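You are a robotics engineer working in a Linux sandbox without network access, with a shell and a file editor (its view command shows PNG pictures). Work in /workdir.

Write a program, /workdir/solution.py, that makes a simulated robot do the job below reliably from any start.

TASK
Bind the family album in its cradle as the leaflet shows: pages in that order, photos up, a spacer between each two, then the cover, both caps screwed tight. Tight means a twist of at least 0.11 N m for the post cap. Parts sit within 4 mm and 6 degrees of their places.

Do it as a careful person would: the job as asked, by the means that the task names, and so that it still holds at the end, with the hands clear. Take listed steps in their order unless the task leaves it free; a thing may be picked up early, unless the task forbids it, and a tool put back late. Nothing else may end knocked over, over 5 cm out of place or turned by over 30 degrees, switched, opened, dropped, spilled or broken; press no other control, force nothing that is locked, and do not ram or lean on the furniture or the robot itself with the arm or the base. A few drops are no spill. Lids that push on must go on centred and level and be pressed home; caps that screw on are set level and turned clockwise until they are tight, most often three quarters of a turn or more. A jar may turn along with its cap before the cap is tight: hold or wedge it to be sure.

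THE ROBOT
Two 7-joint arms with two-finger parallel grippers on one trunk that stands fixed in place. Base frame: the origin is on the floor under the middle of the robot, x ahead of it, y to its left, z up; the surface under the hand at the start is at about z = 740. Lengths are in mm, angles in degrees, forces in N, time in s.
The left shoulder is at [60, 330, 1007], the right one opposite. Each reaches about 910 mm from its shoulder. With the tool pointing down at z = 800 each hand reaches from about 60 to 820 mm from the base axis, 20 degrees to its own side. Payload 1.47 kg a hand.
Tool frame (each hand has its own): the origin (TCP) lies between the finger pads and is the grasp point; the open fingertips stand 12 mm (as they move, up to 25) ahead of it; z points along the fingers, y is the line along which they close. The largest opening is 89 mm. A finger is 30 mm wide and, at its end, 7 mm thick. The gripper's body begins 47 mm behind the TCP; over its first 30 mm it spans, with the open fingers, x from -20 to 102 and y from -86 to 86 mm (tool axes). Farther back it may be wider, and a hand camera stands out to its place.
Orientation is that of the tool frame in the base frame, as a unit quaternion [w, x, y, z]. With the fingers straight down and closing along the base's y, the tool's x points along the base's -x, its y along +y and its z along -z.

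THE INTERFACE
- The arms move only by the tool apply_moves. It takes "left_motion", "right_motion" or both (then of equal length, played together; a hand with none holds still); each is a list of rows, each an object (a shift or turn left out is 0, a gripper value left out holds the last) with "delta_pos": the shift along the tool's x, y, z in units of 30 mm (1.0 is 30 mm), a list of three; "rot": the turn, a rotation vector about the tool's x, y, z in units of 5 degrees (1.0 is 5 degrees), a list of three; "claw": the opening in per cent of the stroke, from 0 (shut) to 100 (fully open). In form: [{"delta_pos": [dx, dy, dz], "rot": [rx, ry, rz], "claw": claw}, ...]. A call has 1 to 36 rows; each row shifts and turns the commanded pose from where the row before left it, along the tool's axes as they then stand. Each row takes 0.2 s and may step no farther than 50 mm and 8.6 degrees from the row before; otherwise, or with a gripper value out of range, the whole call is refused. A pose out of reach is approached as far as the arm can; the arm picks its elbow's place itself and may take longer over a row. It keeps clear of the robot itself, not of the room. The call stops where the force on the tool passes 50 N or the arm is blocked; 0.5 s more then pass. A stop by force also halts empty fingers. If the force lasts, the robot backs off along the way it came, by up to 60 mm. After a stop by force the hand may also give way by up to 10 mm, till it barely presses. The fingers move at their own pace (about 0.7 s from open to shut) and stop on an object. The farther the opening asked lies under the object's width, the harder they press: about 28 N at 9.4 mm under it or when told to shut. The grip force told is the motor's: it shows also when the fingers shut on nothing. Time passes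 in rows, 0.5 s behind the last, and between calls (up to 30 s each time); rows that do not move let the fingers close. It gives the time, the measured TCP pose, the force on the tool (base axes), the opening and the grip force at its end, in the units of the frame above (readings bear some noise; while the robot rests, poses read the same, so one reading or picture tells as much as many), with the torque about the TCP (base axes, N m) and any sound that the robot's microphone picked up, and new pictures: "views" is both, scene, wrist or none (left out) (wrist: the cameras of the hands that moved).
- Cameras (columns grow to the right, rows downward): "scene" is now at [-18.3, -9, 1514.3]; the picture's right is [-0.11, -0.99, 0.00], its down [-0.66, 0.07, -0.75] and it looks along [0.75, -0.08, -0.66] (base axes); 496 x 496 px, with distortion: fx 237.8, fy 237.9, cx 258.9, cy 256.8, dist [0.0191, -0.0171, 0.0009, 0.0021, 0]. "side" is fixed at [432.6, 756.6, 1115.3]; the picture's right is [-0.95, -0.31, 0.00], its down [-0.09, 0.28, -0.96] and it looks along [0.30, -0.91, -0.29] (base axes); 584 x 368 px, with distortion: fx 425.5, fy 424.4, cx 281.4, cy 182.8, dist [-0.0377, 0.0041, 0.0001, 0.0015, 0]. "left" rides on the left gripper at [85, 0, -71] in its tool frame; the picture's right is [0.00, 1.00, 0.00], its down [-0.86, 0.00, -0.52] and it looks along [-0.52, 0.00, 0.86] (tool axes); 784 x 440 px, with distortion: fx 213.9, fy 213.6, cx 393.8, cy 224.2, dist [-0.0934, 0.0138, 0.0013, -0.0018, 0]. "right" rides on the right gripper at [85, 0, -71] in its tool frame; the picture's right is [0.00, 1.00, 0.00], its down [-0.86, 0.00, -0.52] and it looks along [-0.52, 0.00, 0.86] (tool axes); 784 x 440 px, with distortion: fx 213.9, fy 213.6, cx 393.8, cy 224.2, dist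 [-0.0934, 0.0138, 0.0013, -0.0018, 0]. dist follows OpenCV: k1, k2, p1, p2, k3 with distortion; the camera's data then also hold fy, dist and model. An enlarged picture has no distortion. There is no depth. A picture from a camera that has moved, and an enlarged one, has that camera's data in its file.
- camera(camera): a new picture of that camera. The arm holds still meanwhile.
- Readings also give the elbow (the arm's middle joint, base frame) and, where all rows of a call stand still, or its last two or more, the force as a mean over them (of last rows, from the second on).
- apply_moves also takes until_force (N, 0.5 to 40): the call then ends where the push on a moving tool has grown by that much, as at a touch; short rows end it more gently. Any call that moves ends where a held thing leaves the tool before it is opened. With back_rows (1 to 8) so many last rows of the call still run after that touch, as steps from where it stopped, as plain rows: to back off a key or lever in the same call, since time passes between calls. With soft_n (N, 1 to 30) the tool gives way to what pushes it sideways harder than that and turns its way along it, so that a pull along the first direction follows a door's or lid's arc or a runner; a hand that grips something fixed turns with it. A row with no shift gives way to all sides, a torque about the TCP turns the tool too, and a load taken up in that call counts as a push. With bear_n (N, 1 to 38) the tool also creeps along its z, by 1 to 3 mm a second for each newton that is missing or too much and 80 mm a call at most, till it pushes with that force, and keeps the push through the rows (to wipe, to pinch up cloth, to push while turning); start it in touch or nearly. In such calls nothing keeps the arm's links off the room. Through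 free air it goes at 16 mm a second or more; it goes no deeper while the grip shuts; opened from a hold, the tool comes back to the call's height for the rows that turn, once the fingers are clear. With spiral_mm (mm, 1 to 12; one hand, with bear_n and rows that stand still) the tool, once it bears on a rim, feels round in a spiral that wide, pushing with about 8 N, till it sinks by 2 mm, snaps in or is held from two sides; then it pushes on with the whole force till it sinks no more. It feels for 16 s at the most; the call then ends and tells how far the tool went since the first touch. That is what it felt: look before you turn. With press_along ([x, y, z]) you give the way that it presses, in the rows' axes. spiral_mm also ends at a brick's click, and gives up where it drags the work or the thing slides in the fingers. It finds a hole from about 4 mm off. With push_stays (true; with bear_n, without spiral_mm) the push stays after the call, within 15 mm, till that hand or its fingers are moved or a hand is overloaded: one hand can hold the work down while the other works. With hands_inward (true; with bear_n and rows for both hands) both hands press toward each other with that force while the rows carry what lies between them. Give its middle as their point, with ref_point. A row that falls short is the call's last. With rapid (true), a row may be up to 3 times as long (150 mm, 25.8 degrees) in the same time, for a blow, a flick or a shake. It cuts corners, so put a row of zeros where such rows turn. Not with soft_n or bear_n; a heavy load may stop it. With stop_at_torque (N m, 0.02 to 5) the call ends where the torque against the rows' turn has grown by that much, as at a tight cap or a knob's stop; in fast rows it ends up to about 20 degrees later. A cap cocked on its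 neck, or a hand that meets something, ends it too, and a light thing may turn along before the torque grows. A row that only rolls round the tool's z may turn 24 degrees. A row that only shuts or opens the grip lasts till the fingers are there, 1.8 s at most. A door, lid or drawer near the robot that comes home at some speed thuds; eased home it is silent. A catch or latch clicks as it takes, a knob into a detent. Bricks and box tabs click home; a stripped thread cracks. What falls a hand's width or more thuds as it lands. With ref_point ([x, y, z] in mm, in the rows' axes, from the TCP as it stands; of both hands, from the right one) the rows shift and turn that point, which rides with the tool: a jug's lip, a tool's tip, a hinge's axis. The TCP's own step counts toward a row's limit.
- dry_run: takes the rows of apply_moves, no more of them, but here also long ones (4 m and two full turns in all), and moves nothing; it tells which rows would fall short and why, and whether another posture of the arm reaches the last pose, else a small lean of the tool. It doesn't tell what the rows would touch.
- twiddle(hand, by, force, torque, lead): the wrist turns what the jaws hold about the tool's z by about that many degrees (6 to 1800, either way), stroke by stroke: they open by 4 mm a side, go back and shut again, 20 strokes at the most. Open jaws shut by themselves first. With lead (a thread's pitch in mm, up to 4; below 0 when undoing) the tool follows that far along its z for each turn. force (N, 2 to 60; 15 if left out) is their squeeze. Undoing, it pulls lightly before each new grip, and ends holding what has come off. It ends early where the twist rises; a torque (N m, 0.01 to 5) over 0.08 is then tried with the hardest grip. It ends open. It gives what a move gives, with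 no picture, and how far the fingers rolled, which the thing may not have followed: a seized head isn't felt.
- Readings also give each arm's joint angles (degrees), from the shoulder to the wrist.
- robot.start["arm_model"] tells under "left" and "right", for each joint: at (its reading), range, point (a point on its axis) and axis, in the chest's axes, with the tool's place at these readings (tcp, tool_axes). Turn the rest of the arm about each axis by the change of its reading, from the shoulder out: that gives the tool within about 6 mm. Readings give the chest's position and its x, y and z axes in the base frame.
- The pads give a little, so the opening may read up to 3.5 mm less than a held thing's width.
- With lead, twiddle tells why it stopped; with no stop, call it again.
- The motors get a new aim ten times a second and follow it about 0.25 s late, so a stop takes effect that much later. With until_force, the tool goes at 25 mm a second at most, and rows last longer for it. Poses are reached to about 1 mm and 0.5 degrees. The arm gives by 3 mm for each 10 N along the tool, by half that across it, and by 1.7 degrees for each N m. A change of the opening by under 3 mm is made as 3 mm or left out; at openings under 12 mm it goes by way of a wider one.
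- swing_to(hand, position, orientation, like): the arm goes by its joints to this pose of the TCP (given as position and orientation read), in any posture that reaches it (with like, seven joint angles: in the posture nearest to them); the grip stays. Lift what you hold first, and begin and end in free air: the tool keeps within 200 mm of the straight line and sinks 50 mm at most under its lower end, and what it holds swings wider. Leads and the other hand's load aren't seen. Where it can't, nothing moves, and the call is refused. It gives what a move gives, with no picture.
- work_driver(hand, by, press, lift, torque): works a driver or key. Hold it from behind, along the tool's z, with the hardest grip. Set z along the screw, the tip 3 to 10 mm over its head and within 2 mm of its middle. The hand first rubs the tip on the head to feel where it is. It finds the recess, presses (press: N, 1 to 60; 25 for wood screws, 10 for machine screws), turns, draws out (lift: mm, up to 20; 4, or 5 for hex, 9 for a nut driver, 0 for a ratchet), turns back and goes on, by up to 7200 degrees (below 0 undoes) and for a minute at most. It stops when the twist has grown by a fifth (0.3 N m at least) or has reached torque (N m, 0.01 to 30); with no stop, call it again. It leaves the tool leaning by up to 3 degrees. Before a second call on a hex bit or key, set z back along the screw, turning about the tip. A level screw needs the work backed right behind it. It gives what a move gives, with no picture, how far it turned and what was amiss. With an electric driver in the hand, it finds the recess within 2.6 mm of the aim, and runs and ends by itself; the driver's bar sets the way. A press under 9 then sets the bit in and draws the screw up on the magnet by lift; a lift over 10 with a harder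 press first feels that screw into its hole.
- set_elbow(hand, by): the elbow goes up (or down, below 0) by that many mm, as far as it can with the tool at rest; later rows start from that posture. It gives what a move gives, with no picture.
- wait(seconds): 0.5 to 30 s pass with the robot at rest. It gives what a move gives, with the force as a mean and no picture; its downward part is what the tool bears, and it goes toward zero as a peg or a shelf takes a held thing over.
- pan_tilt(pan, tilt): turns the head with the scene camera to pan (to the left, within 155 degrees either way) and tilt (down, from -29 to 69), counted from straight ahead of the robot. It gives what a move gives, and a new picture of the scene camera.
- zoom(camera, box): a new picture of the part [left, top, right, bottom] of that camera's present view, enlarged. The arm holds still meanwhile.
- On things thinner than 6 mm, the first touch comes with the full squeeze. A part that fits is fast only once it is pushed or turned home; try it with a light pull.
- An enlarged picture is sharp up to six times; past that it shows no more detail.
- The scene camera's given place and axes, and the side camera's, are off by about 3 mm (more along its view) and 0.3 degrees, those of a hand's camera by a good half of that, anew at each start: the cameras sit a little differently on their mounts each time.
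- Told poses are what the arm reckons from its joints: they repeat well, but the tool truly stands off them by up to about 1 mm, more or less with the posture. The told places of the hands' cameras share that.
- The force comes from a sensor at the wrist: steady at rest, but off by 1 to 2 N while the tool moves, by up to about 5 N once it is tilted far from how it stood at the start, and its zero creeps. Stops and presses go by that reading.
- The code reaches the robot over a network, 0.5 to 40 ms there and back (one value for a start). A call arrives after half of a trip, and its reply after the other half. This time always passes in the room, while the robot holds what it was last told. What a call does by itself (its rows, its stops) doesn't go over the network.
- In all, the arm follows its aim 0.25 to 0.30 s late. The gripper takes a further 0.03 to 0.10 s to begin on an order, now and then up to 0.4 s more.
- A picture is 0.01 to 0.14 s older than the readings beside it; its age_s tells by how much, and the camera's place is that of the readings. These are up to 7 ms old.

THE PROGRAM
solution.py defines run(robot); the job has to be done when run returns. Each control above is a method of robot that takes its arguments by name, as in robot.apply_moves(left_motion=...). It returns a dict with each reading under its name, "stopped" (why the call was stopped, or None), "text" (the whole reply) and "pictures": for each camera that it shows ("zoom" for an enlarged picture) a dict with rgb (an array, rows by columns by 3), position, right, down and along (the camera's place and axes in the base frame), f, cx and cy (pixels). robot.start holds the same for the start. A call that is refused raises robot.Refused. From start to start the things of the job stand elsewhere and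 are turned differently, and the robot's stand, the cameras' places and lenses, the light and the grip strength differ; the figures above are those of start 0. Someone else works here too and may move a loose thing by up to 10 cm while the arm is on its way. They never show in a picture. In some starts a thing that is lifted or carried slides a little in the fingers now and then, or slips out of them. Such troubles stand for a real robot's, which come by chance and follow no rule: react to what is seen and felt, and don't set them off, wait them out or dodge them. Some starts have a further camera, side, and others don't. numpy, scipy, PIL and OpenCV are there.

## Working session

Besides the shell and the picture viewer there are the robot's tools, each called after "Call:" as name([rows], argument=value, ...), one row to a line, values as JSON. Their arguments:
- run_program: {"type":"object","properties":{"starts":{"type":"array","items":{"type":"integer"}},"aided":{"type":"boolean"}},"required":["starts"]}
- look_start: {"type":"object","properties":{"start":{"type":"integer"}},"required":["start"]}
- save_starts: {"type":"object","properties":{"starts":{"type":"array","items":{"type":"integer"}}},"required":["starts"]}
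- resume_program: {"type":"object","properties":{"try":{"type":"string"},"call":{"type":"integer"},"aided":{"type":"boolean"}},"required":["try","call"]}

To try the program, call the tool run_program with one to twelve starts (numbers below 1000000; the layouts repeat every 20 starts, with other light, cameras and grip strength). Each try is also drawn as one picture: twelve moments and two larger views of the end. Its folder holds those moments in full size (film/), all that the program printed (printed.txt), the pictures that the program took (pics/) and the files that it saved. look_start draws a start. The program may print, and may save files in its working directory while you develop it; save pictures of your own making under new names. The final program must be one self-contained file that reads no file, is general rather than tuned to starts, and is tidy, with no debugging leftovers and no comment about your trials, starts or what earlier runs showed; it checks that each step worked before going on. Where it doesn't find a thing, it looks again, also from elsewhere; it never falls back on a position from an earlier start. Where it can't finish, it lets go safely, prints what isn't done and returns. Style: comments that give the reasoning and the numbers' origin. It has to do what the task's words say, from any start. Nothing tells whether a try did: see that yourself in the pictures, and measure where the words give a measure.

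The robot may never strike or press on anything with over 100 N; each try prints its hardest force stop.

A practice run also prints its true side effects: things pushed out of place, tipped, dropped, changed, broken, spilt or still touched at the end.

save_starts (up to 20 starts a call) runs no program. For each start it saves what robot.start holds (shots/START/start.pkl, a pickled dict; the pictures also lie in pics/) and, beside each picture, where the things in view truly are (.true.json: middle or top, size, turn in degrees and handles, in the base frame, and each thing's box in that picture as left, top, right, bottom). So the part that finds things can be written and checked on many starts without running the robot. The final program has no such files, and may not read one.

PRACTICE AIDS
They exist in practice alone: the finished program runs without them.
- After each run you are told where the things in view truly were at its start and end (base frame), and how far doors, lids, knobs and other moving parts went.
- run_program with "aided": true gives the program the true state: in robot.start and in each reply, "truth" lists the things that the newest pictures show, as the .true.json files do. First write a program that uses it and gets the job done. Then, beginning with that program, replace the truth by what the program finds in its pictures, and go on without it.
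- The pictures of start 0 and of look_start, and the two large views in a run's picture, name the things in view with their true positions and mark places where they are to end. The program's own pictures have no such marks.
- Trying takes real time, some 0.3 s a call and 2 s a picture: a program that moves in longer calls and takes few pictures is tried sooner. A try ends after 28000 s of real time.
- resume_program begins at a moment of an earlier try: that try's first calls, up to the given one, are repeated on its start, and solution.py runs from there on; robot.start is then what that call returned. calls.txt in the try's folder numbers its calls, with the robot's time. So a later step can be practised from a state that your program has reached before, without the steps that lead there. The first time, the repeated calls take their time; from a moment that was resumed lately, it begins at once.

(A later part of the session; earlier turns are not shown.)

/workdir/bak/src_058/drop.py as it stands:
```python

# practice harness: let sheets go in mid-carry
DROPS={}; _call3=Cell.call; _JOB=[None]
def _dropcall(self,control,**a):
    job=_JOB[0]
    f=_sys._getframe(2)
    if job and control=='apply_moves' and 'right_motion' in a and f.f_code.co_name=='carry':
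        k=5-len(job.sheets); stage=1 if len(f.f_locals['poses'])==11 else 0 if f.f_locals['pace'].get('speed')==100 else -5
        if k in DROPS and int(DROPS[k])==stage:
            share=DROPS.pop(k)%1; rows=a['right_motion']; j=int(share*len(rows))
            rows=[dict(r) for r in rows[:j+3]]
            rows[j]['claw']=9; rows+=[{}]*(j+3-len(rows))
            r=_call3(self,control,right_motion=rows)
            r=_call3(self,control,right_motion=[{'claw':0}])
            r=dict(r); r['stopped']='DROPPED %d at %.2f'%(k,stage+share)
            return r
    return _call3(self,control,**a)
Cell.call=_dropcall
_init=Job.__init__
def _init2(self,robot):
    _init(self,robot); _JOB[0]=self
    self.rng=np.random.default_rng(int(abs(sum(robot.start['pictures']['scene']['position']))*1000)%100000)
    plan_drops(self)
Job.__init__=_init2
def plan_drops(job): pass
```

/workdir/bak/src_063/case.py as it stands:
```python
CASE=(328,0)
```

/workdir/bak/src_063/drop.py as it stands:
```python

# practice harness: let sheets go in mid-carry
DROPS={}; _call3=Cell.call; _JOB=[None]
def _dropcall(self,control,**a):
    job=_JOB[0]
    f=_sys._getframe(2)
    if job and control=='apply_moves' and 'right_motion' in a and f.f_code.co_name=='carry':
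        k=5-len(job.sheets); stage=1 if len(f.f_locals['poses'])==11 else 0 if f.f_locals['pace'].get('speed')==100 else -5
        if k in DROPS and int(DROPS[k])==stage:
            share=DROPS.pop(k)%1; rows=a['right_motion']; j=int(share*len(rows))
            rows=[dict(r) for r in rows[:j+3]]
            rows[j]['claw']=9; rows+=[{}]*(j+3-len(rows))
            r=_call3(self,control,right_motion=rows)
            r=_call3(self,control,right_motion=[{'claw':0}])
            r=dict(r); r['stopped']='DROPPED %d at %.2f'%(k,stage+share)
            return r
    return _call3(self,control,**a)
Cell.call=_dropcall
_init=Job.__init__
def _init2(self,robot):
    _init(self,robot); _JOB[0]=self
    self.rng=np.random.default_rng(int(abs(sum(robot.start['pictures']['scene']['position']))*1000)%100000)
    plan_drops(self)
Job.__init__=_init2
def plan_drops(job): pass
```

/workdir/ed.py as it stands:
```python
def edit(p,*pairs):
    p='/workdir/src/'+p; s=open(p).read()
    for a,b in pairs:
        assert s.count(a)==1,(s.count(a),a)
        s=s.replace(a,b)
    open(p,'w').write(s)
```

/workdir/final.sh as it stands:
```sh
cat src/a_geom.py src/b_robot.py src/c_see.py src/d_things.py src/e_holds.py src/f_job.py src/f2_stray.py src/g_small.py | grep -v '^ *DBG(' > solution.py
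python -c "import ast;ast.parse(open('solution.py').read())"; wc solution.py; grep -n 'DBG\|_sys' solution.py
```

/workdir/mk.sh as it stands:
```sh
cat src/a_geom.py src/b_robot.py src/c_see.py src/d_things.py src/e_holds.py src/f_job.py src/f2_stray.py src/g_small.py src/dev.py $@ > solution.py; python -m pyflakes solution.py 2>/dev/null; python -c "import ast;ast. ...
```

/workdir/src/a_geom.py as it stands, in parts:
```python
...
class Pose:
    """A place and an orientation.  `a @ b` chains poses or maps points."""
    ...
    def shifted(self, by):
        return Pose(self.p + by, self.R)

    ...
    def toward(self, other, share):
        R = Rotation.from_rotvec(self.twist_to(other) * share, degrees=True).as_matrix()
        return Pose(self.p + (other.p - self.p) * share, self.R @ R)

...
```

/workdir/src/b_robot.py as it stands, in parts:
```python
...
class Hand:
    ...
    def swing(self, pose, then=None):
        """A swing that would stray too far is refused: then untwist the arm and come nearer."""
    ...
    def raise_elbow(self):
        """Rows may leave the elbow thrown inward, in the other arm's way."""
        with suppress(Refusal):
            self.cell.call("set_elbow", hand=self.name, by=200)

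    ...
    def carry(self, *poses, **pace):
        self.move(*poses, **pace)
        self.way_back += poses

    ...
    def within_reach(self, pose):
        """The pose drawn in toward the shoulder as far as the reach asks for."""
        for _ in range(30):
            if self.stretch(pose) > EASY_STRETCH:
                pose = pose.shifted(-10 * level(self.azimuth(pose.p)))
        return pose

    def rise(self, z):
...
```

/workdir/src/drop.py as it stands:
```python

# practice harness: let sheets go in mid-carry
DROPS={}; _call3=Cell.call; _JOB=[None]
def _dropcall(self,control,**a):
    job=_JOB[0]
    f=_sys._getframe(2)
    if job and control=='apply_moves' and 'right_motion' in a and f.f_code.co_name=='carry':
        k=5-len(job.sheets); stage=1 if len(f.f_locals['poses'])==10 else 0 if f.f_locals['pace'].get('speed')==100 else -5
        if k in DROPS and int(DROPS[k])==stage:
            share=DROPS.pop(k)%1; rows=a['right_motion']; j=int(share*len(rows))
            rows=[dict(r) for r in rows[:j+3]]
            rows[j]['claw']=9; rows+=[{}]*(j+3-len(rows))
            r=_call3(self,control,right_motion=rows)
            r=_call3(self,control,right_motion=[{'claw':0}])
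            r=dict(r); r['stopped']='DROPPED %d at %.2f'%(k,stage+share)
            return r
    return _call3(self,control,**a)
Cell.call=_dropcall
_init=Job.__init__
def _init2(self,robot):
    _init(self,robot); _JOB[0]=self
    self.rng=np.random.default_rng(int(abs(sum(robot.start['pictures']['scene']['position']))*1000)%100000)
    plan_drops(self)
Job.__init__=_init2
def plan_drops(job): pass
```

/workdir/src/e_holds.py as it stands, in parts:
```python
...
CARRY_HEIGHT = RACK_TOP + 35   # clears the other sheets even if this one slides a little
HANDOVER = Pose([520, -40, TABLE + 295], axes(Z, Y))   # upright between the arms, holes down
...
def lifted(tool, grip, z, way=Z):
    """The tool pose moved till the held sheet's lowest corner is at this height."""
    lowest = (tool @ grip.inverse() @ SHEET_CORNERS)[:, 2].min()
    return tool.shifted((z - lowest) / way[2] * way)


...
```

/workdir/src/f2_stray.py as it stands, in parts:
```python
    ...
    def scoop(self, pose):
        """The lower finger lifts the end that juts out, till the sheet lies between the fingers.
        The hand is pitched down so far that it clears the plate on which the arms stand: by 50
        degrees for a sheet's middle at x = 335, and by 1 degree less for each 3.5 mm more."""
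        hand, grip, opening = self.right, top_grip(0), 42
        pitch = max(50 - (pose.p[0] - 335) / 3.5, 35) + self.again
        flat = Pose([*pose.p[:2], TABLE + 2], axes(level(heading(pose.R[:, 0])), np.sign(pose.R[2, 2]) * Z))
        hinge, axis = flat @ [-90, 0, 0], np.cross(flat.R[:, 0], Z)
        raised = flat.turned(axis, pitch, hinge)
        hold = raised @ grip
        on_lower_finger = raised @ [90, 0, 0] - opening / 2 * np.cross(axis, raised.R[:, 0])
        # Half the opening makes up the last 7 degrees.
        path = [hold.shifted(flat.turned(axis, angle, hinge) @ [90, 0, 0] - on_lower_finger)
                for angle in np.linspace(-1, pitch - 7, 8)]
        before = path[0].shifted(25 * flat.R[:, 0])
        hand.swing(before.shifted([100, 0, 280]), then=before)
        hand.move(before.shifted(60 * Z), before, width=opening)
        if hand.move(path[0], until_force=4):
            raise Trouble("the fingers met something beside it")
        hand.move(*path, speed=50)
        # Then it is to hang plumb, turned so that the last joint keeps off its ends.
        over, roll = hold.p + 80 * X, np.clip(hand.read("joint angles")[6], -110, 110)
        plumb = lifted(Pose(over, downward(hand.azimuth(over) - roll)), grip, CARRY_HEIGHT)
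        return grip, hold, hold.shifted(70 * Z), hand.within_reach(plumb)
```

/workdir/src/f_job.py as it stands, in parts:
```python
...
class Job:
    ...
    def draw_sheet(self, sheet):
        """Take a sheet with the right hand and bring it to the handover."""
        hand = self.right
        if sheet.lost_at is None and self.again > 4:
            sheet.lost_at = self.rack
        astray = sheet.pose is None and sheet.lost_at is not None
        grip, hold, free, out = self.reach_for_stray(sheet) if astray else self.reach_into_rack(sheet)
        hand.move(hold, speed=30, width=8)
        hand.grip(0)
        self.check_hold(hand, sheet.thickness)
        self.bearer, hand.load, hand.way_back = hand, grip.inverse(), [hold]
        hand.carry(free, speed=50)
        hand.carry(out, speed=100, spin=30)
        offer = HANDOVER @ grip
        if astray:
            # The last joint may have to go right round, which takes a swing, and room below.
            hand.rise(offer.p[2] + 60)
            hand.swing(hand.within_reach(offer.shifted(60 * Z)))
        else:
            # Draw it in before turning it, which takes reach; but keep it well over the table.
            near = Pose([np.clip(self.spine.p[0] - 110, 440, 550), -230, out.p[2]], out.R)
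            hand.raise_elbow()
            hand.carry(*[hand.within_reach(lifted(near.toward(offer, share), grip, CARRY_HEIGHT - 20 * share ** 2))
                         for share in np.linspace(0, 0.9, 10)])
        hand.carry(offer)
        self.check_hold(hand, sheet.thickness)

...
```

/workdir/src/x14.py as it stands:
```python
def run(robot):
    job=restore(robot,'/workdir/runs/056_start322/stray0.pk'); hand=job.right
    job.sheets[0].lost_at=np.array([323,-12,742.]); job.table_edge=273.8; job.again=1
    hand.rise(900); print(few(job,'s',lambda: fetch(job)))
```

```bash
cd /workdir && python - <<'E'
from ed import edit
edit('f2_stray.py',("[6], -110, 110)","[6], -90, 90)"))
edit('f_job.py',("""        offer = HANDOVER @ grip
        if astray:
            # The last joint may have to go right round, which takes a swing, and room below.
            hand.rise(offer.p[2] + 60)
            hand.swing(hand.within_reach(offer.shifted(60 * Z)))
        else:
            # Draw it in before turning it, which takes reach; but keep it well over the table.
            near = Pose([np.clip(self.spine.p[0] - 110, 440, 550), -230, out.p[2]], out.R)
            hand.raise_elbow()
            hand.carry(*[hand.within_reach(lifted(near.toward(offer, share), grip, CARRY_HEIGHT - 20 * share ** 2))
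                         for share in np.linspace(0, 0.9, 10)])
""","""        # Draw it in before turning it, which takes reach; but keep it well over the table.
        near = Pose([np.clip(self.spine.p[0] - 110, 440, 550), -230, out.p[2]], out.R)
        offer = HANDOVER @ grip
        hand.raise_elbow()
        hand.carry(*[hand.within_reach(lifted(near.toward(offer, share), grip, CARRY_HEIGHT - 20 * share ** 2))
                     for share in np.linspace(0, 0.9, 10)])
"""))
E
sh mk.sh src/res.py src/case.py src/x12.py src/x14.py
```

```text
(no output)
```

Call:
resume_program(try="081_start322", call=299)

```text
start 322: the program ran to its end; ended at 601 s after 36 calls; force stops 0; side effects: album page pink is still touched; picture: runs/088_start322/film.png
truly, at the start (base frame, mm): album page middle [430.0, -271.0, 840.0], turned -9.0 degrees; spacer strip middle [522.0, 335.0, 756.0], turned -90.0 degrees; album page middle [513.0, -285.0, 840.0], turned -9.0 degrees; spacer strip middle [522.0, 280.0, 756.0], turned -90.0 degrees; album page middle [389.0, -264.0, 840.0], turned -9.0 degrees; spacer strip middle [522.0, 225.0, 756.0], turned -90.0 degrees; album page middle [473.0, -279.0, 840.0], turned -9.0 degrees; album cover middle [548.0, -291.0, 840.0], turned 170.0 degrees; post cap middle [432.0, 315.0, 750.0], turned 90.0 degrees; post cap middle [432.0, 245.0, 750.0], turned 90.0 degrees; album back middle [510.0, 20.0, 800.0], turned -90.0 degrees; binding cradle middle [510.0, 20.0, 765.0], turned -90.0 degrees; page rack middle [466.0, -277.0, 758.0], turned -99.0 degrees; album leaflet middle [790.0, 53.0, 873.0], turned -106.0 degrees; binding tray middle [500.0, 280.0, 747.0], turned -90.0 degrees
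truly, at the end (base frame, mm): album page middle [515.0, -39.0, 1022.0], turned -178.0 degrees; spacer strip middle [522.0, 335.0, 756.0], turned -90.0 degrees; album page middle [513.0, -285.0, 840.0], turned -9.0 degrees; spacer strip middle [522.0, 280.0, 756.0], turned -90.0 degrees; album page middle [387.0, -275.0, 840.0], turned -9.0 degrees; spacer strip middle [522.0, 225.0, 756.0], turned -90.0 degrees; album page middle [473.0, -279.0, 840.0], turned -9.0 degrees; album cover middle [548.0, -291.0, 840.0], turned -14.0 degrees; post cap middle [432.0, 315.0, 750.0], turned 90.0 degrees; post cap middle [432.0, 245.0, 750.0], turned 90.0 degrees; album back middle [512.0, 19.0, 800.0], turned -89.0 degrees; binding cradle middle [512.0, 20.0, 765.0], turned -89.0 degrees; page rack middle [466.0, -278.0, 758.0], turned -99.0 degrees; album leaflet middle [790.0, 53.0, 873.0], turned -106.0 degrees
True
```

```bash
cd /workdir && rm -rf bak/src_088 && cp -r src bak/src_088 && sh cs.sh
```

```text
(no output)
```

Call:
resume_program(try="056_start324", call=82)

```text
start 324: the program ran to its end; ended at 276 s after 88 calls; force stops 0; side effects: album page blue is still touched; picture: runs/089_start324/film.png
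truly, at the start (base frame, mm): album page middle [603.0, -221.0, 840.0], turned 8.0 degrees; spacer strip middle [699.0, 377.0, 756.0], turned -99.0 degrees; album page middle [686.0, -210.0, 840.0], turned 8.0 degrees; spacer strip middle [691.0, 323.0, 756.0], turned -99.0 degrees; album page middle [562.0, -227.0, 840.0], turned 8.0 degrees; spacer strip middle [682.0, 269.0, 756.0], turned -99.0 degrees; album page middle [646.0, -216.0, 840.0], turned 8.0 degrees; album cover middle [722.0, -205.0, 840.0], turned -173.0 degrees; post cap middle [607.0, 372.0, 750.0], turned 81.0 degrees; post cap middle [581.0, 314.0, 750.0], turned 28.0 degrees; page rack middle [639.0, -216.0, 758.0], turned -82.0 degrees; album back middle [660.0, 70.0, 800.0], turned -90.0 degrees
truly, at the end (base frame, mm): album page middle [591.0, -236.0, 840.0], turned -172.0 degrees; spacer strip middle [699.0, 377.0, 756.0], turned -99.0 degrees; album page middle [519.0, -38.0, 1029.0], turned 157.0 degrees; spacer strip middle [691.0, 323.0, 756.0], turned -99.0 degrees; album page middle [562.0, -227.0, 840.0], turned 8.0 degrees; spacer strip middle [682.0, 269.0, 756.0], turned -99.0 degrees; album page middle [646.0, -216.0, 840.0], turned 8.0 degrees; album cover middle [722.0, -205.0, 840.0], turned -77.0 degrees; post cap middle [607.0, 372.0, 750.0], turned 81.0 degrees; post cap middle [581.0, 314.0, 750.0], turned 28.0 degrees; album back middle [660.0, 70.0, 800.0], turned -90.0 degrees; binding cradle middle [660.0, 70.0, 765.0], turned -90.0 degrees; page rack middle [639.0, -216.0, 758.0], turned -82.0 degrees
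(324, 1)
done True
```

Call:
resume_program(try="056_start328", call=58)

```text
start 328: the program ran to its end; ended at 324 s after 122 calls; force stops 0; side effects: album page pink is still touched; picture: runs/090_start328/film.png
truly, at the start (base frame, mm): album page middle [579.0, -292.0, 840.0], turned 25.0 degrees; spacer strip middle [710.0, 329.0, 756.0], turned -99.0 degrees; album page middle [656.0, -257.0, 840.0], turned 25.0 degrees; spacer strip middle [701.0, 275.0, 756.0], turned -99.0 degrees; album page middle [541.0, -310.0, 840.0], turned 25.0 degrees; spacer strip middle [692.0, 220.0, 756.0], turned -99.0 degrees; album page middle [619.0, -274.0, 840.0], turned 25.0 degrees; album cover middle [688.0, -242.0, 840.0], turned -156.0 degrees; post cap middle [618.0, 323.0, 750.0], turned 81.0 degrees; post cap middle [607.0, 254.0, 750.0], turned 81.0 degrees; album back middle [660.0, 20.0, 800.0], turned -90.0 degrees; binding cradle middle [660.0, 20.0, 765.0], turned -90.0 degrees; binding tray middle [679.0, 278.0, 747.0], turned -99.0 degrees; page rack middle [612.0, -277.0, 758.0], turned -65.0 degrees
truly, at the end (base frame, mm): album page middle [520.0, -39.0, 1026.0], turned -167.0 degrees; spacer strip middle [710.0, 329.0, 756.0], turned -99.0 degrees; album page middle [656.0, -257.0, 840.0], turned 25.0 degrees; spacer strip middle [701.0, 275.0, 756.0], turned -99.0 degrees; album page middle [541.0, -310.0, 840.0], turned 25.0 degrees; spacer strip middle [692.0, 220.0, 756.0], turned -99.0 degrees; album page middle [619.0, -274.0, 840.0], turned 25.0 degrees; album cover middle [688.0, -242.0, 840.0], turned 29.0 degrees; post cap middle [618.0, 323.0, 750.0], turned 81.0 degrees; post cap middle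 [607.0, 254.0, 750.0], turned 81.0 degrees; album back middle [660.0, 20.0, 800.0], turned -90.0 degrees; binding cradle middle [660.0, 20.0, 765.0], turned -90.0 degrees; page rack middle [612.0, -277.0, 758.0], turned -65.0 degrees
(328, 0)
done True
```

```bash
cd /workdir && sh mk.sh && cat summ.py | head -40
```

```text
import json,glob,pickle
for s in range(20):
    d=pickle.load(open(f'shots/{s}/start.pkl','rb'))
    T={}
    for f in glob.glob(f'shots/{s}/pics/*.true.json'):
        for t in json.load(open(f))['things']:
            k=(t['name'],tuple(t.get('centre',t.get('top',[]))))
            if k not in T or 'size' in t: T[k]=t
    print('---',s,'side' in d['pictures'],[round(x) for x in d['left_position']],[round(x) for x in d['right_position']],d['head pan, tilt'])
    o=[]
    for k in sorted(T):
        t=T[k]
        if 'size' not in t: o.append(str(t)); continue
        o.append('%s %s t%g y%g/%g'%(t['name'].split()[-1],','.join('%d'%c for c in t['centre']),t['size'][2],t['yaw'],t['tilt']))
    print('  '+' | '.join(o))
```

Call:
run_program(starts=[420,421,422,423,424,425,426,427,428,429,430,431])

```text
start 420: the program ran to its end; ended at 800 s after 494 calls; force stops 0; side effects: none; picture: runs/091_start420/film.png
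truly, at the start (base frame, mm): album page middle [642.0, -302.0, 840.0], turned -7.0 degrees; spacer strip middle [722.0, 285.0, 756.0], turned -90.0 degrees; album page middle [725.0, -312.0, 840.0], turned -7.0 degrees; spacer strip middle [722.0, 230.0, 756.0], turned -90.0 degrees; album page middle [600.0, -298.0, 840.0], turned -7.0 degrees; spacer strip middle [722.0, 175.0, 756.0], turned -90.0 degrees; album page middle [685.0, -307.0, 840.0], turned -7.0 degrees; album cover middle [761.0, -316.0, 840.0], turned 173.0 degrees; post cap middle [621.0, 265.0, 750.0], turned 124.0 degrees; post cap middle [632.0, 195.0, 750.0], turned 90.0 degrees; album back middle [710.0, -30.0, 800.0], turned -90.0 degrees
truly, at the end (base frame, mm): album page middle [709.0, -28.0, 790.0], turned -90.0 degrees; spacer strip middle [710.0, 50.0, 796.0], turned -90.0 degrees; album page middle [709.0, -28.0, 795.0], turned -90.0 degrees; spacer strip middle [710.0, 50.0, 791.0], turned -90.0 degrees; album page middle [709.0, -28.0, 800.0], turned -90.0 degrees; spacer strip middle [710.0, 50.0, 801.0], turned -90.0 degrees; album page middle [709.0, -28.0, 804.0], turned -90.0 degrees; album cover middle [709.0, -28.0, 806.0], turned -90.0 degrees; post cap middle [669.0, 49.0, 813.0], turned 78.0 degrees; post cap middle [749.0, 50.0, 813.0], turned 53.0 degrees
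The album is bound.

start 421: the program ran to its end; ended at 775 s after 478 calls; force stops 0; side effects: none; picture: runs/091_start421/film.png
truly, at the start (base frame, mm): album page middle [492.0, -317.0, 840.0], turned -5.0 degrees; spacer strip middle [559.0, 284.0, 756.0], turned -94.0 degrees; album page middle [576.0, -324.0, 840.0], turned -5.0 degrees; spacer strip middle [555.0, 229.0, 756.0], turned -94.0 degrees; album page middle [451.0, -313.0, 840.0], turned -5.0 degrees; spacer strip middle [551.0, 174.0, 756.0], turned -94.0 degrees; album page middle [536.0, -321.0, 840.0], turned -5.0 degrees; album cover middle [612.0, -327.0, 840.0], turned 174.0 degrees; post cap middle [468.0, 271.0, 750.0], turned 86.0 degrees; post cap middle [463.0, 201.0, 750.0], turned 86.0 degrees; album back middle [560.0, -30.0, 800.0], turned -90.0 degrees; binding cradle middle [560.0, -30.0, 765.0], turned -90.0 degrees; page rack middle [529.0, -320.0, 758.0], turned -95.0 degrees; binding tray middle [533.0, 231.0, 747.0], turned -94.0 degrees; checked napkin middle [709.0, -633.0, 760.0], its own corners [[637.0, -584.0, 741.0], [678.0, -693.0, 741.0], [677.0, -669.0, 778.0], [765.0, -512.0, 743.0]], 22% lying open
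truly, at the end (base frame, mm): album page middle [559.0, -28.0, 790.0], turned -91.0 degrees; spacer strip middle [560.0, 51.0, 801.0], turned -90.0 degrees; album page middle [559.0, -27.0, 795.0], turned -90.0 degrees; spacer strip middle [561.0, 51.0, 791.0], turned -90.0 degrees; album page middle [559.0, -27.0, 800.0], turned -90.0 degrees; spacer strip middle [561.0, 51.0, 796.0], turned -90.0 degrees; album page middle [559.0, -27.0, 804.0], turned -90.0 degrees; album cover middle [560.0, -27.0, 806.0], turned -91.0 degrees; post cap middle [520.0, 50.0, 813.0], turned 20.0 degrees; post cap middle [600.0, 49.0, 813.0], turned 27.0 degrees; page rack middle [529.0, -320.0, 758.0], turned -95.0 degrees
The album is bound.

start 422: the program ran to its end; ended at 758 s after 494 calls; force stops 0; side effects: none; picture: runs/091_start422/film.png
truly, at the start (base frame, mm): album page middle [430.0, -271.0, 840.0], turned -9.0 degrees; spacer strip middle [522.0, 335.0, 756.0], turned -90.0 degrees; album page middle [513.0, -285.0, 840.0], turned -9.0 degrees; spacer strip middle [522.0, 280.0, 756.0], turned -90.0 degrees; album page middle [389.0, -264.0, 840.0], turned -9.0 degrees; spacer strip middle [522.0, 225.0, 756.0], turned -90.0 degrees; album page middle [473.0, -278.0, 840.0], turned -9.0 degrees; album cover middle [548.0, -291.0, 840.0], turned 170.0 degrees; post cap middle [432.0, 315.0, 750.0], turned 90.0 degrees; post cap middle [432.0, 245.0, 750.0], turned 90.0 degrees; page rack middle [466.0, -277.0, 758.0], turned -99.0 degrees; album back middle [510.0, 20.0, 800.0], turned -90.0 degrees; binding cradle middle [510.0, 20.0, 765.0], turned -90.0 degrees; binding tray middle [500.0, 280.0, 747.0], turned -90.0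 degrees; checked napkin middle [659.0, -583.0, 760.0], its own corners [[587.0, -534.0, 741.0], [628.0, -643.0, 741.0], [627.0, -619.0, 778.0], [715.0, -462.0, 743.0]], 22% lying open
truly, at the end (base frame, mm): album page middle [509.0, 22.0, 790.0], turned -91.0 degrees; spacer strip middle [511.0, 100.0, 791.0], turned -91.0 degrees; album page middle [509.0, 22.0, 795.0], turned -91.0 degrees; spacer strip middle [511.0, 100.0, 796.0], turned -91.0 degrees; album page middle [509.0, 22.0, 800.0], turned -91.0 degrees; spacer strip middle [511.0, 101.0, 801.0], turned -91.0 degrees; album page middle [509.0, 22.0, 804.0], turned -91.0 degrees; album cover middle [510.0, 22.0, 806.0], turned -90.0 degrees; post cap middle [550.0, 99.0, 813.0], turned 43.0 degrees; post cap middle [470.0, 100.0, 813.0], turned 36.0 degrees; page rack middle [466.0, -277.0, 758.0], turned -99.0 degrees; binding tray middle [500.0, 280.0, 747.0], turned -90.0 degrees
the far cap: the fingers met something beside it
The album is bound.

start 423: the program ran to its end; ended at 743 s after 478 calls; force stops 0; side effects: none; picture: runs/091_start423/film.png
truly, at the start (base frame, mm): album page middle [493.0, -163.0, 840.0], turned -10.0 degrees; spacer strip middle [572.0, 435.0, 756.0], turned -90.0 degrees; album page middle [576.0, -178.0, 840.0], turned -10.0 degrees; spacer strip middle [572.0, 380.0, 756.0], turned -90.0 degrees; album page middle [452.0, -156.0, 840.0], turned -10.0 degrees; spacer strip middle [572.0, 325.0, 756.0], turned -90.0 degrees; album page middle [536.0, -171.0, 840.0], turned -10.0 degrees; album cover middle [611.0, -184.0, 840.0], turned 169.0 degrees; post cap middle [482.0, 415.0, 750.0], turned 90.0 degrees; post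 cap middle [482.0, 345.0, 750.0], turned 90.0 degrees; album back middle [560.0, 120.0, 800.0], turned -90.0 degrees; binding cradle middle [560.0, 120.0, 765.0], turned -90.0 degrees
truly, at the end (base frame, mm): album page middle [559.0, 120.0, 790.0], turned -91.0 degrees; spacer strip middle [562.0, 199.0, 801.0], turned -91.0 degrees; album page middle [560.0, 120.0, 795.0], turned -90.0 degrees; spacer strip middle [561.0, 198.0, 796.0], turned -91.0 degrees; album page middle [560.0, 121.0, 800.0], turned -91.0 degrees; spacer strip middle [561.0, 198.0, 791.0], turned -91.0 degrees; album page middle [560.0, 121.0, 804.0], turned -91.0 degrees; album cover middle [560.0, 121.0, 806.0], turned -91.0 degrees; post cap middle [521.0, 199.0, 813.0], turned 30.0 degrees; post cap middle [601.0, 198.0, 813.0], turned 29.0 degrees; binding tray middle [550.0, 380.0, 747.0], turned -90.0 degrees
The album is bound.

start 424: the program ran to its end; ended at 818 s after 490 calls; force stops 0; side effects: none; picture: runs/091_start424/film.png
truly, at the start (base frame, mm): album page middle [603.0, -221.0, 840.0], turned 8.0 degrees; spacer strip middle [699.0, 377.0, 756.0], turned -99.0 degrees; album page middle [686.0, -210.0, 840.0], turned 8.0 degrees; spacer strip middle [691.0, 323.0, 756.0], turned -99.0 degrees; album page middle [562.0, -227.0, 840.0], turned 8.0 degrees; spacer strip middle [682.0, 269.0, 756.0], turned -99.0 degrees; album page middle [646.0, -216.0, 840.0], turned 8.0 degrees; album cover middle [722.0, -205.0, 840.0], turned -173.0 degrees; post cap middle [607.0, 372.0, 750.0], turned 81.0 degrees; post cap middle [581.0, 314.0, 750.0], turned 28.0 degrees; album back middle [660.0, 70.0, 800.0], turned -90.0 degrees
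truly, at the end (base frame, mm): album page middle [659.0, 70.0, 790.0], turned -90.0 degrees; spacer strip middle [660.0, 149.0, 796.0], turned -90.0 degrees; album page middle [659.0, 71.0, 795.0], turned -90.0 degrees; spacer strip middle [660.0, 149.0, 801.0], turned -90.0 degrees; album page middle [659.0, 71.0, 800.0], turned -90.0 degrees; spacer strip middle [660.0, 149.0, 791.0], turned -90.0 degrees; album page middle [659.0, 71.0, 804.0], turned -90.0 degrees; album cover middle [659.0, 71.0, 806.0], turned -90.0 degrees; post cap middle [619.0, 148.0, 813.0], turned 38.0 degrees; post cap middle [699.0, 148.0, 813.0], turned 3.0 degrees
page 4: the right hand did not get to [ 649. -239.  978.]: stopped in row 5 (right hand): the held thing left the tool; the commanded pose is now the measured one
The album is bound.

start 425: the program ran to its end; ended at 768 s after 478 calls; force stops 0; side effects: none; picture: runs/091_start425/film.png
truly, at the start (base frame, mm): album page middle [546.0, -373.0, 840.0], turned 1.0 degrees; spacer strip middle [602.0, 233.0, 756.0], turned -93.0 degrees; album page middle [630.0, -371.0, 840.0], turned 1.0 degrees; spacer strip middle [599.0, 178.0, 756.0], turned -93.0 degrees; album page middle [504.0, -374.0, 840.0], turned 1.0 degrees; spacer strip middle [597.0, 123.0, 756.0], turned -93.0 degrees; album page middle [589.0, -372.0, 840.0], turned 1.0 degrees; album cover middle [665.0, -370.0, 840.0], turned -179.0 degrees; post cap middle [498.0, 205.0, 750.0], turned 91.0 degrees; post cap middle [505.0, 135.0, 750.0], turned -169.0 degrees; album back middle [610.0, -80.0, 800.0], turned -90.0 degrees; binding cradle middle [610.0, -80.0, 765.0], turned -90.0 degrees; binding tray middle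 [577.0, 179.0, 747.0], turned -93.0 degrees; page rack middle [582.0, -372.0, 758.0], turned -89.0 degrees
truly, at the end (base frame, mm): album page middle [609.0, -79.0, 790.0], turned -90.0 degrees; spacer strip middle [611.0, 0.0, 801.0], turned -90.0 degrees; album page middle [609.0, -79.0, 795.0], turned -90.0 degrees; spacer strip middle [610.0, 0.0, 796.0], turned -90.0 degrees; album page middle [609.0, -78.0, 800.0], turned -90.0 degrees; spacer strip middle [610.0, 0.0, 791.0], turned -90.0 degrees; album page middle [609.0, -78.0, 804.0], turned -90.0 degrees; album cover middle [610.0, -78.0, 806.0], turned -90.0 degrees; post cap middle [650.0, -1.0, 813.0], turned 24.0 degrees; post cap middle [570.0, -1.0, 813.0], turned 107.0 degrees; page rack middle [582.0, -372.0, 758.0], turned -89.0 degrees
The album is bound.

start 426: the program ran to its end; ended at 840 s after 513 calls; force stops 0; side effects: none; picture: runs/091_start426/film.png
truly, at the start (base frame, mm): album page middle [635.0, -300.0, 840.0], turned -5.0 degrees; spacer strip middle [724.0, 283.0, 756.0], turned -91.0 degrees; album page middle [718.0, -307.0, 840.0], turned -5.0 degrees; spacer strip middle [724.0, 228.0, 756.0], turned -91.0 degrees; album page middle [593.0, -297.0, 840.0], turned -5.0 degrees; spacer strip middle [723.0, 173.0, 756.0], turned -91.0 degrees; album page middle [678.0, -304.0, 840.0], turned -5.0 degrees; album cover middle [754.0, -310.0, 840.0], turned 174.0 degrees; post cap middle [634.0, 264.0, 750.0], turned 89.0 degrees; post cap middle [633.0, 194.0, 750.0], turned 89.0 degrees; album back middle [710.0, -30.0, 800.0], turned -90.0 degrees; binding cradle middle [710.0, -30.0, 765.0], turned -90.0 degrees; binding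 tray middle [702.0, 228.0, 747.0], turned -91.0 degrees
truly, at the end (base frame, mm): album page middle [709.0, -29.0, 790.0], turned -90.0 degrees; spacer strip middle [710.0, 50.0, 801.0], turned -90.0 degrees; album page middle [710.0, -29.0, 795.0], turned -89.0 degrees; spacer strip middle [710.0, 50.0, 796.0], turned -90.0 degrees; album page middle [709.0, -29.0, 800.0], turned -90.0 degrees; spacer strip middle [709.0, 49.0, 791.0], turned -90.0 degrees; album page middle [709.0, -29.0, 804.0], turned -90.0 degrees; album cover middle [710.0, -29.0, 806.0], turned -89.0 degrees; post cap middle [749.0, 49.0, 813.0], turned 39.0 degrees; post cap middle [669.0, 49.0, 813.0], turned 27.0 degrees
The album is bound.

start 427: the program ran to its end; ended at 783 s after 496 calls; force stops 0; side effects: none; picture: runs/091_start427/film.png
truly, at the start (base frame, mm): album page middle [605.0, -192.0, 840.0], turned 7.0 degrees; spacer strip middle [678.0, 436.0, 756.0], turned -101.0 degrees; album page middle [689.0, -183.0, 840.0], turned 7.0 degrees; spacer strip middle [668.0, 382.0, 756.0], turned -101.0 degrees; album page middle [563.0, -197.0, 840.0], turned 7.0 degrees; spacer strip middle [658.0, 328.0, 756.0], turned -101.0 degrees; album page middle [648.0, -187.0, 840.0], turned 7.0 degrees; album cover middle [724.0, -178.0, 840.0], turned -174.0 degrees; post cap middle [587.0, 441.0, 750.0], turned 64.0 degrees; post cap middle [564.0, 379.0, 750.0], turned -120.0 degrees; album back middle [660.0, 120.0, 800.0], turned -90.0 degrees; binding cradle middle [660.0, 120.0, 765.0], turned -90.0 degrees
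truly, at the end (base frame, mm): album page middle [658.0, 122.0, 790.0], turned -91.0 degrees; spacer strip middle [659.0, 201.0, 796.0], turned -90.0 degrees; album page middle [658.0, 123.0, 795.0], turned -90.0 degrees; spacer strip middle [658.0, 201.0, 801.0], turned -90.0 degrees; album page middle [658.0, 123.0, 800.0], turned -90.0 degrees; spacer strip middle [659.0, 201.0, 791.0], turned -90.0 degrees; album page middle [658.0, 123.0, 804.0], turned -90.0 degrees; album cover middle [658.0, 123.0, 806.0], turned -90.0 degrees; post cap middle [698.0, 200.0, 813.0], turned 34.0 degrees; post cap middle [618.0, 201.0, 813.0], turned -144.0 degrees
The album is bound.

start 428: the program ran to its end; ended at 822 s after 511 calls; force stops 0; side effects: none; picture: runs/091_start428/film.png
truly, at the start (base frame, mm): album page middle [579.0, -292.0, 840.0], turned 25.0 degrees; spacer strip middle [710.0, 329.0, 756.0], turned -99.0 degrees; album page middle [656.0, -257.0, 840.0], turned 25.0 degrees; spacer strip middle [701.0, 275.0, 756.0], turned -99.0 degrees; album page middle [541.0, -310.0, 840.0], turned 25.0 degrees; spacer strip middle [692.0, 220.0, 756.0], turned -99.0 degrees; album page middle [619.0, -274.0, 840.0], turned 25.0 degrees; album cover middle [688.0, -242.0, 840.0], turned -156.0 degrees; post cap middle [618.0, 323.0, 750.0], turned 81.0 degrees; post cap middle [607.0, 254.0, 750.0], turned 81.0 degrees; album back middle [660.0, 20.0, 800.0], turned -90.0 degrees; binding cradle middle [660.0, 20.0, 765.0], turned -90.0 degrees; binding tray middle [679.0, 278.0, 747.0], turned -99.0 degrees; page rack middle [612.0, -277.0, 758.0], turned -65.0 degrees
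truly, at the end (base frame, mm): album page middle [659.0, 21.0, 790.0], turned -91.0 degrees; spacer strip middle [660.0, 101.0, 796.0], turned -91.0 degrees; album page middle [659.0, 21.0, 795.0], turned -90.0 degrees; spacer strip middle [661.0, 101.0, 801.0], turned -91.0 degrees; album page middle [659.0, 23.0, 800.0], turned -91.0 degrees; spacer strip middle [660.0, 100.0, 791.0], turned -91.0 degrees; album page middle [660.0, 23.0, 804.0], turned -91.0 degrees; album cover middle [660.0, 23.0, 806.0], turned -91.0 degrees; post cap middle [620.0, 100.0, 813.0], turned 39.0 degrees; post cap middle [700.0, 100.0, 813.0], turned 59.0 degrees
the near cap: it is not in the left hand
The album is bound.

start 429: the program ran to its end; ended at 739 s after 478 calls; force stops 0; side effects: none; picture: runs/091_start429/film.png
truly, at the start (base frame, mm): album page middle [445.0, -256.0, 840.0], turned -4.0 degrees; spacer strip middle [560.0, 331.0, 756.0], turned -101.0 degrees; album page middle [529.0, -263.0, 840.0], turned -4.0 degrees; spacer strip middle [549.0, 277.0, 756.0], turned -101.0 degrees; album page middle [403.0, -253.0, 840.0], turned -4.0 degrees; spacer strip middle [539.0, 223.0, 756.0], turned -101.0 degrees; album page middle [489.0, -260.0, 840.0], turned -4.0 degrees; album cover middle [565.0, -266.0, 840.0], turned 175.0 degrees; post cap middle [467.0, 328.0, 750.0], turned 79.0 degrees; post cap middle [455.0, 259.0, 750.0], turned 79.0 degrees; album back middle [510.0, 20.0, 800.0], turned -90.0 degrees; page rack middle [481.0, -259.0, 758.0], turned -94.0 degrees; binding cradle middle [510.0, 20.0, 765.0], turned -90.0 degrees; binding tray middle [528.0, 281.0, 747.0], turned -101.0 degrees
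truly, at the end (base frame, mm): album page middle [509.0, 21.0, 790.0], turned -90.0 degrees; spacer strip middle [510.0, 100.0, 801.0], turned -90.0 degrees; album page middle [508.0, 22.0, 795.0], turned -90.0 degrees; spacer strip middle [510.0, 100.0, 796.0], turned -90.0 degrees; album page middle [509.0, 22.0, 800.0], turned -90.0 degrees; spacer strip middle [510.0, 100.0, 791.0], turned -90.0 degrees; album page middle [509.0, 23.0, 804.0], turned -90.0 degrees; album cover middle [509.0, 23.0, 806.0], turned -90.0 degrees; post cap middle [469.0, 100.0, 813.0], turned 3.0 degrees; post cap middle [549.0, 100.0, 813.0], turned 18.0 degrees; page rack middle [481.0, -259.0, 758.0], turned -94.0 degrees
The album is bound.

start 430: the program ran to its end; ended at 754 s after 480 calls; force stops 0; side effects: none; picture: runs/091_start430/film.png
truly, at the start (base frame, mm): album page middle [488.0, -243.0, 840.0], turned 17.0 degrees; spacer strip middle [544.0, 378.0, 756.0], turned -94.0 degrees; album page middle [568.0, -219.0, 840.0], turned 17.0 degrees; spacer strip middle [540.0, 323.0, 756.0], turned -94.0 degrees; album page middle [447.0, -255.0, 840.0], turned 17.0 degrees; spacer strip middle [537.0, 268.0, 756.0], turned -94.0 degrees; album page middle [529.0, -231.0, 840.0], turned 17.0 degrees; album cover middle [602.0, -209.0, 840.0], turned -164.0 degrees; post cap middle [453.0, 364.0, 750.0], turned 86.0 degrees; post cap middle [448.0, 294.0, 750.0], turned 86.0 degrees; album back middle [560.0, 70.0, 800.0], turned -90.0 degrees; binding cradle middle [560.0, 70.0, 765.0], turned -90.0 degrees; page rack middle [522.0, -233.0, 758.0], turned -73.0 degrees; binding tray middle [518.0, 325.0, 747.0], turned -94.0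 degrees
truly, at the end (base frame, mm): album page middle [559.0, 71.0, 790.0], turned -90.0 degrees; spacer strip middle [561.0, 150.0, 791.0], turned -91.0 degrees; album page middle [559.0, 72.0, 795.0], turned -91.0 degrees; spacer strip middle [560.0, 150.0, 796.0], turned -91.0 degrees; album page middle [560.0, 72.0, 800.0], turned -90.0 degrees; spacer strip middle [561.0, 150.0, 801.0], turned -91.0 degrees; album page middle [559.0, 72.0, 804.0], turned -91.0 degrees; album cover middle [560.0, 72.0, 806.0], turned -91.0 degrees; post cap middle [600.0, 149.0, 813.0], turned 54.0 degrees; post cap middle [520.0, 150.0, 813.0], turned 47.0 degrees; binding tray middle [518.0, 325.0, 747.0], turned -94.0 degrees
The album is bound.

start 431: the program ran to its end; ended at 775 s after 484 calls; force stops 0; side effects: none; picture: runs/091_start431/film.png
truly, at the start (base frame, mm): album page middle [483.0, -146.0, 840.0], turned -1.0 degrees; spacer strip middle [557.0, 434.0, 756.0], turned -93.0 degrees; album page middle [567.0, -147.0, 840.0], turned -1.0 degrees; spacer strip middle [554.0, 379.0, 756.0], turned -93.0 degrees; album page middle [441.0, -145.0, 840.0], turned -1.0 degrees; spacer strip middle [551.0, 325.0, 756.0], turned -93.0 degrees; album page middle [526.0, -146.0, 840.0], turned -1.0 degrees; album cover middle [602.0, -148.0, 840.0], turned 178.0 degrees; post cap middle [451.0, 433.0, 750.0], turned -115.0 degrees; post cap middle [462.0, 349.0, 750.0], turned 87.0 degrees; album back middle [560.0, 120.0, 800.0], turned -90.0 degrees; binding cradle middle [560.0, 120.0, 765.0], turned -90.0 degrees; page rack middle [519.0, -146.0, 758.0], turned -91.0 degrees; binding tray middle [532.0, 381.0, 747.0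], turned -93.0 degrees
truly, at the end (base frame, mm): album page middle [560.0, 120.0, 790.0], turned -91.0 degrees; spacer strip middle [562.0, 199.0, 801.0], turned -91.0 degrees; album page middle [559.0, 120.0, 795.0], turned -91.0 degrees; spacer strip middle [561.0, 199.0, 791.0], turned -91.0 degrees; album page middle [560.0, 121.0, 800.0], turned -91.0 degrees; spacer strip middle [562.0, 199.0, 796.0], turned -91.0 degrees; album page middle [560.0, 121.0, 804.0], turned -91.0 degrees; album cover middle [561.0, 121.0, 806.0], turned -91.0 degrees; post cap middle [521.0, 199.0, 813.0], turned -171.0 degrees; post cap middle [601.0, 198.0, 813.0], turned 38.0 degrees; binding tray middle [532.0, 381.0, 747.0], turned -93.0 degrees
The album is bound.
```

```bash
cd /workdir && sh final.sh && cp solution.py bak/solution_091_clean.py && rm -rf bak/src_091 && cp -r src bak/src_091 && cat > src/x15.py <<'E'
def plan_drops(job):
    r=job.rng; k=int(r.integers(5)); DROPS[k]=float(r.choice([r.uniform(0.5,0.99),r.uniform(1.0,1.35),r.uniform(1.0,1.9)]))
    print('plan',DROPS)
E
sh mk.sh src/drop.py src/x15.py
```

```text
 1796 11065 88517 solution.py
cat: src/x15.py: No such file or directory
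```

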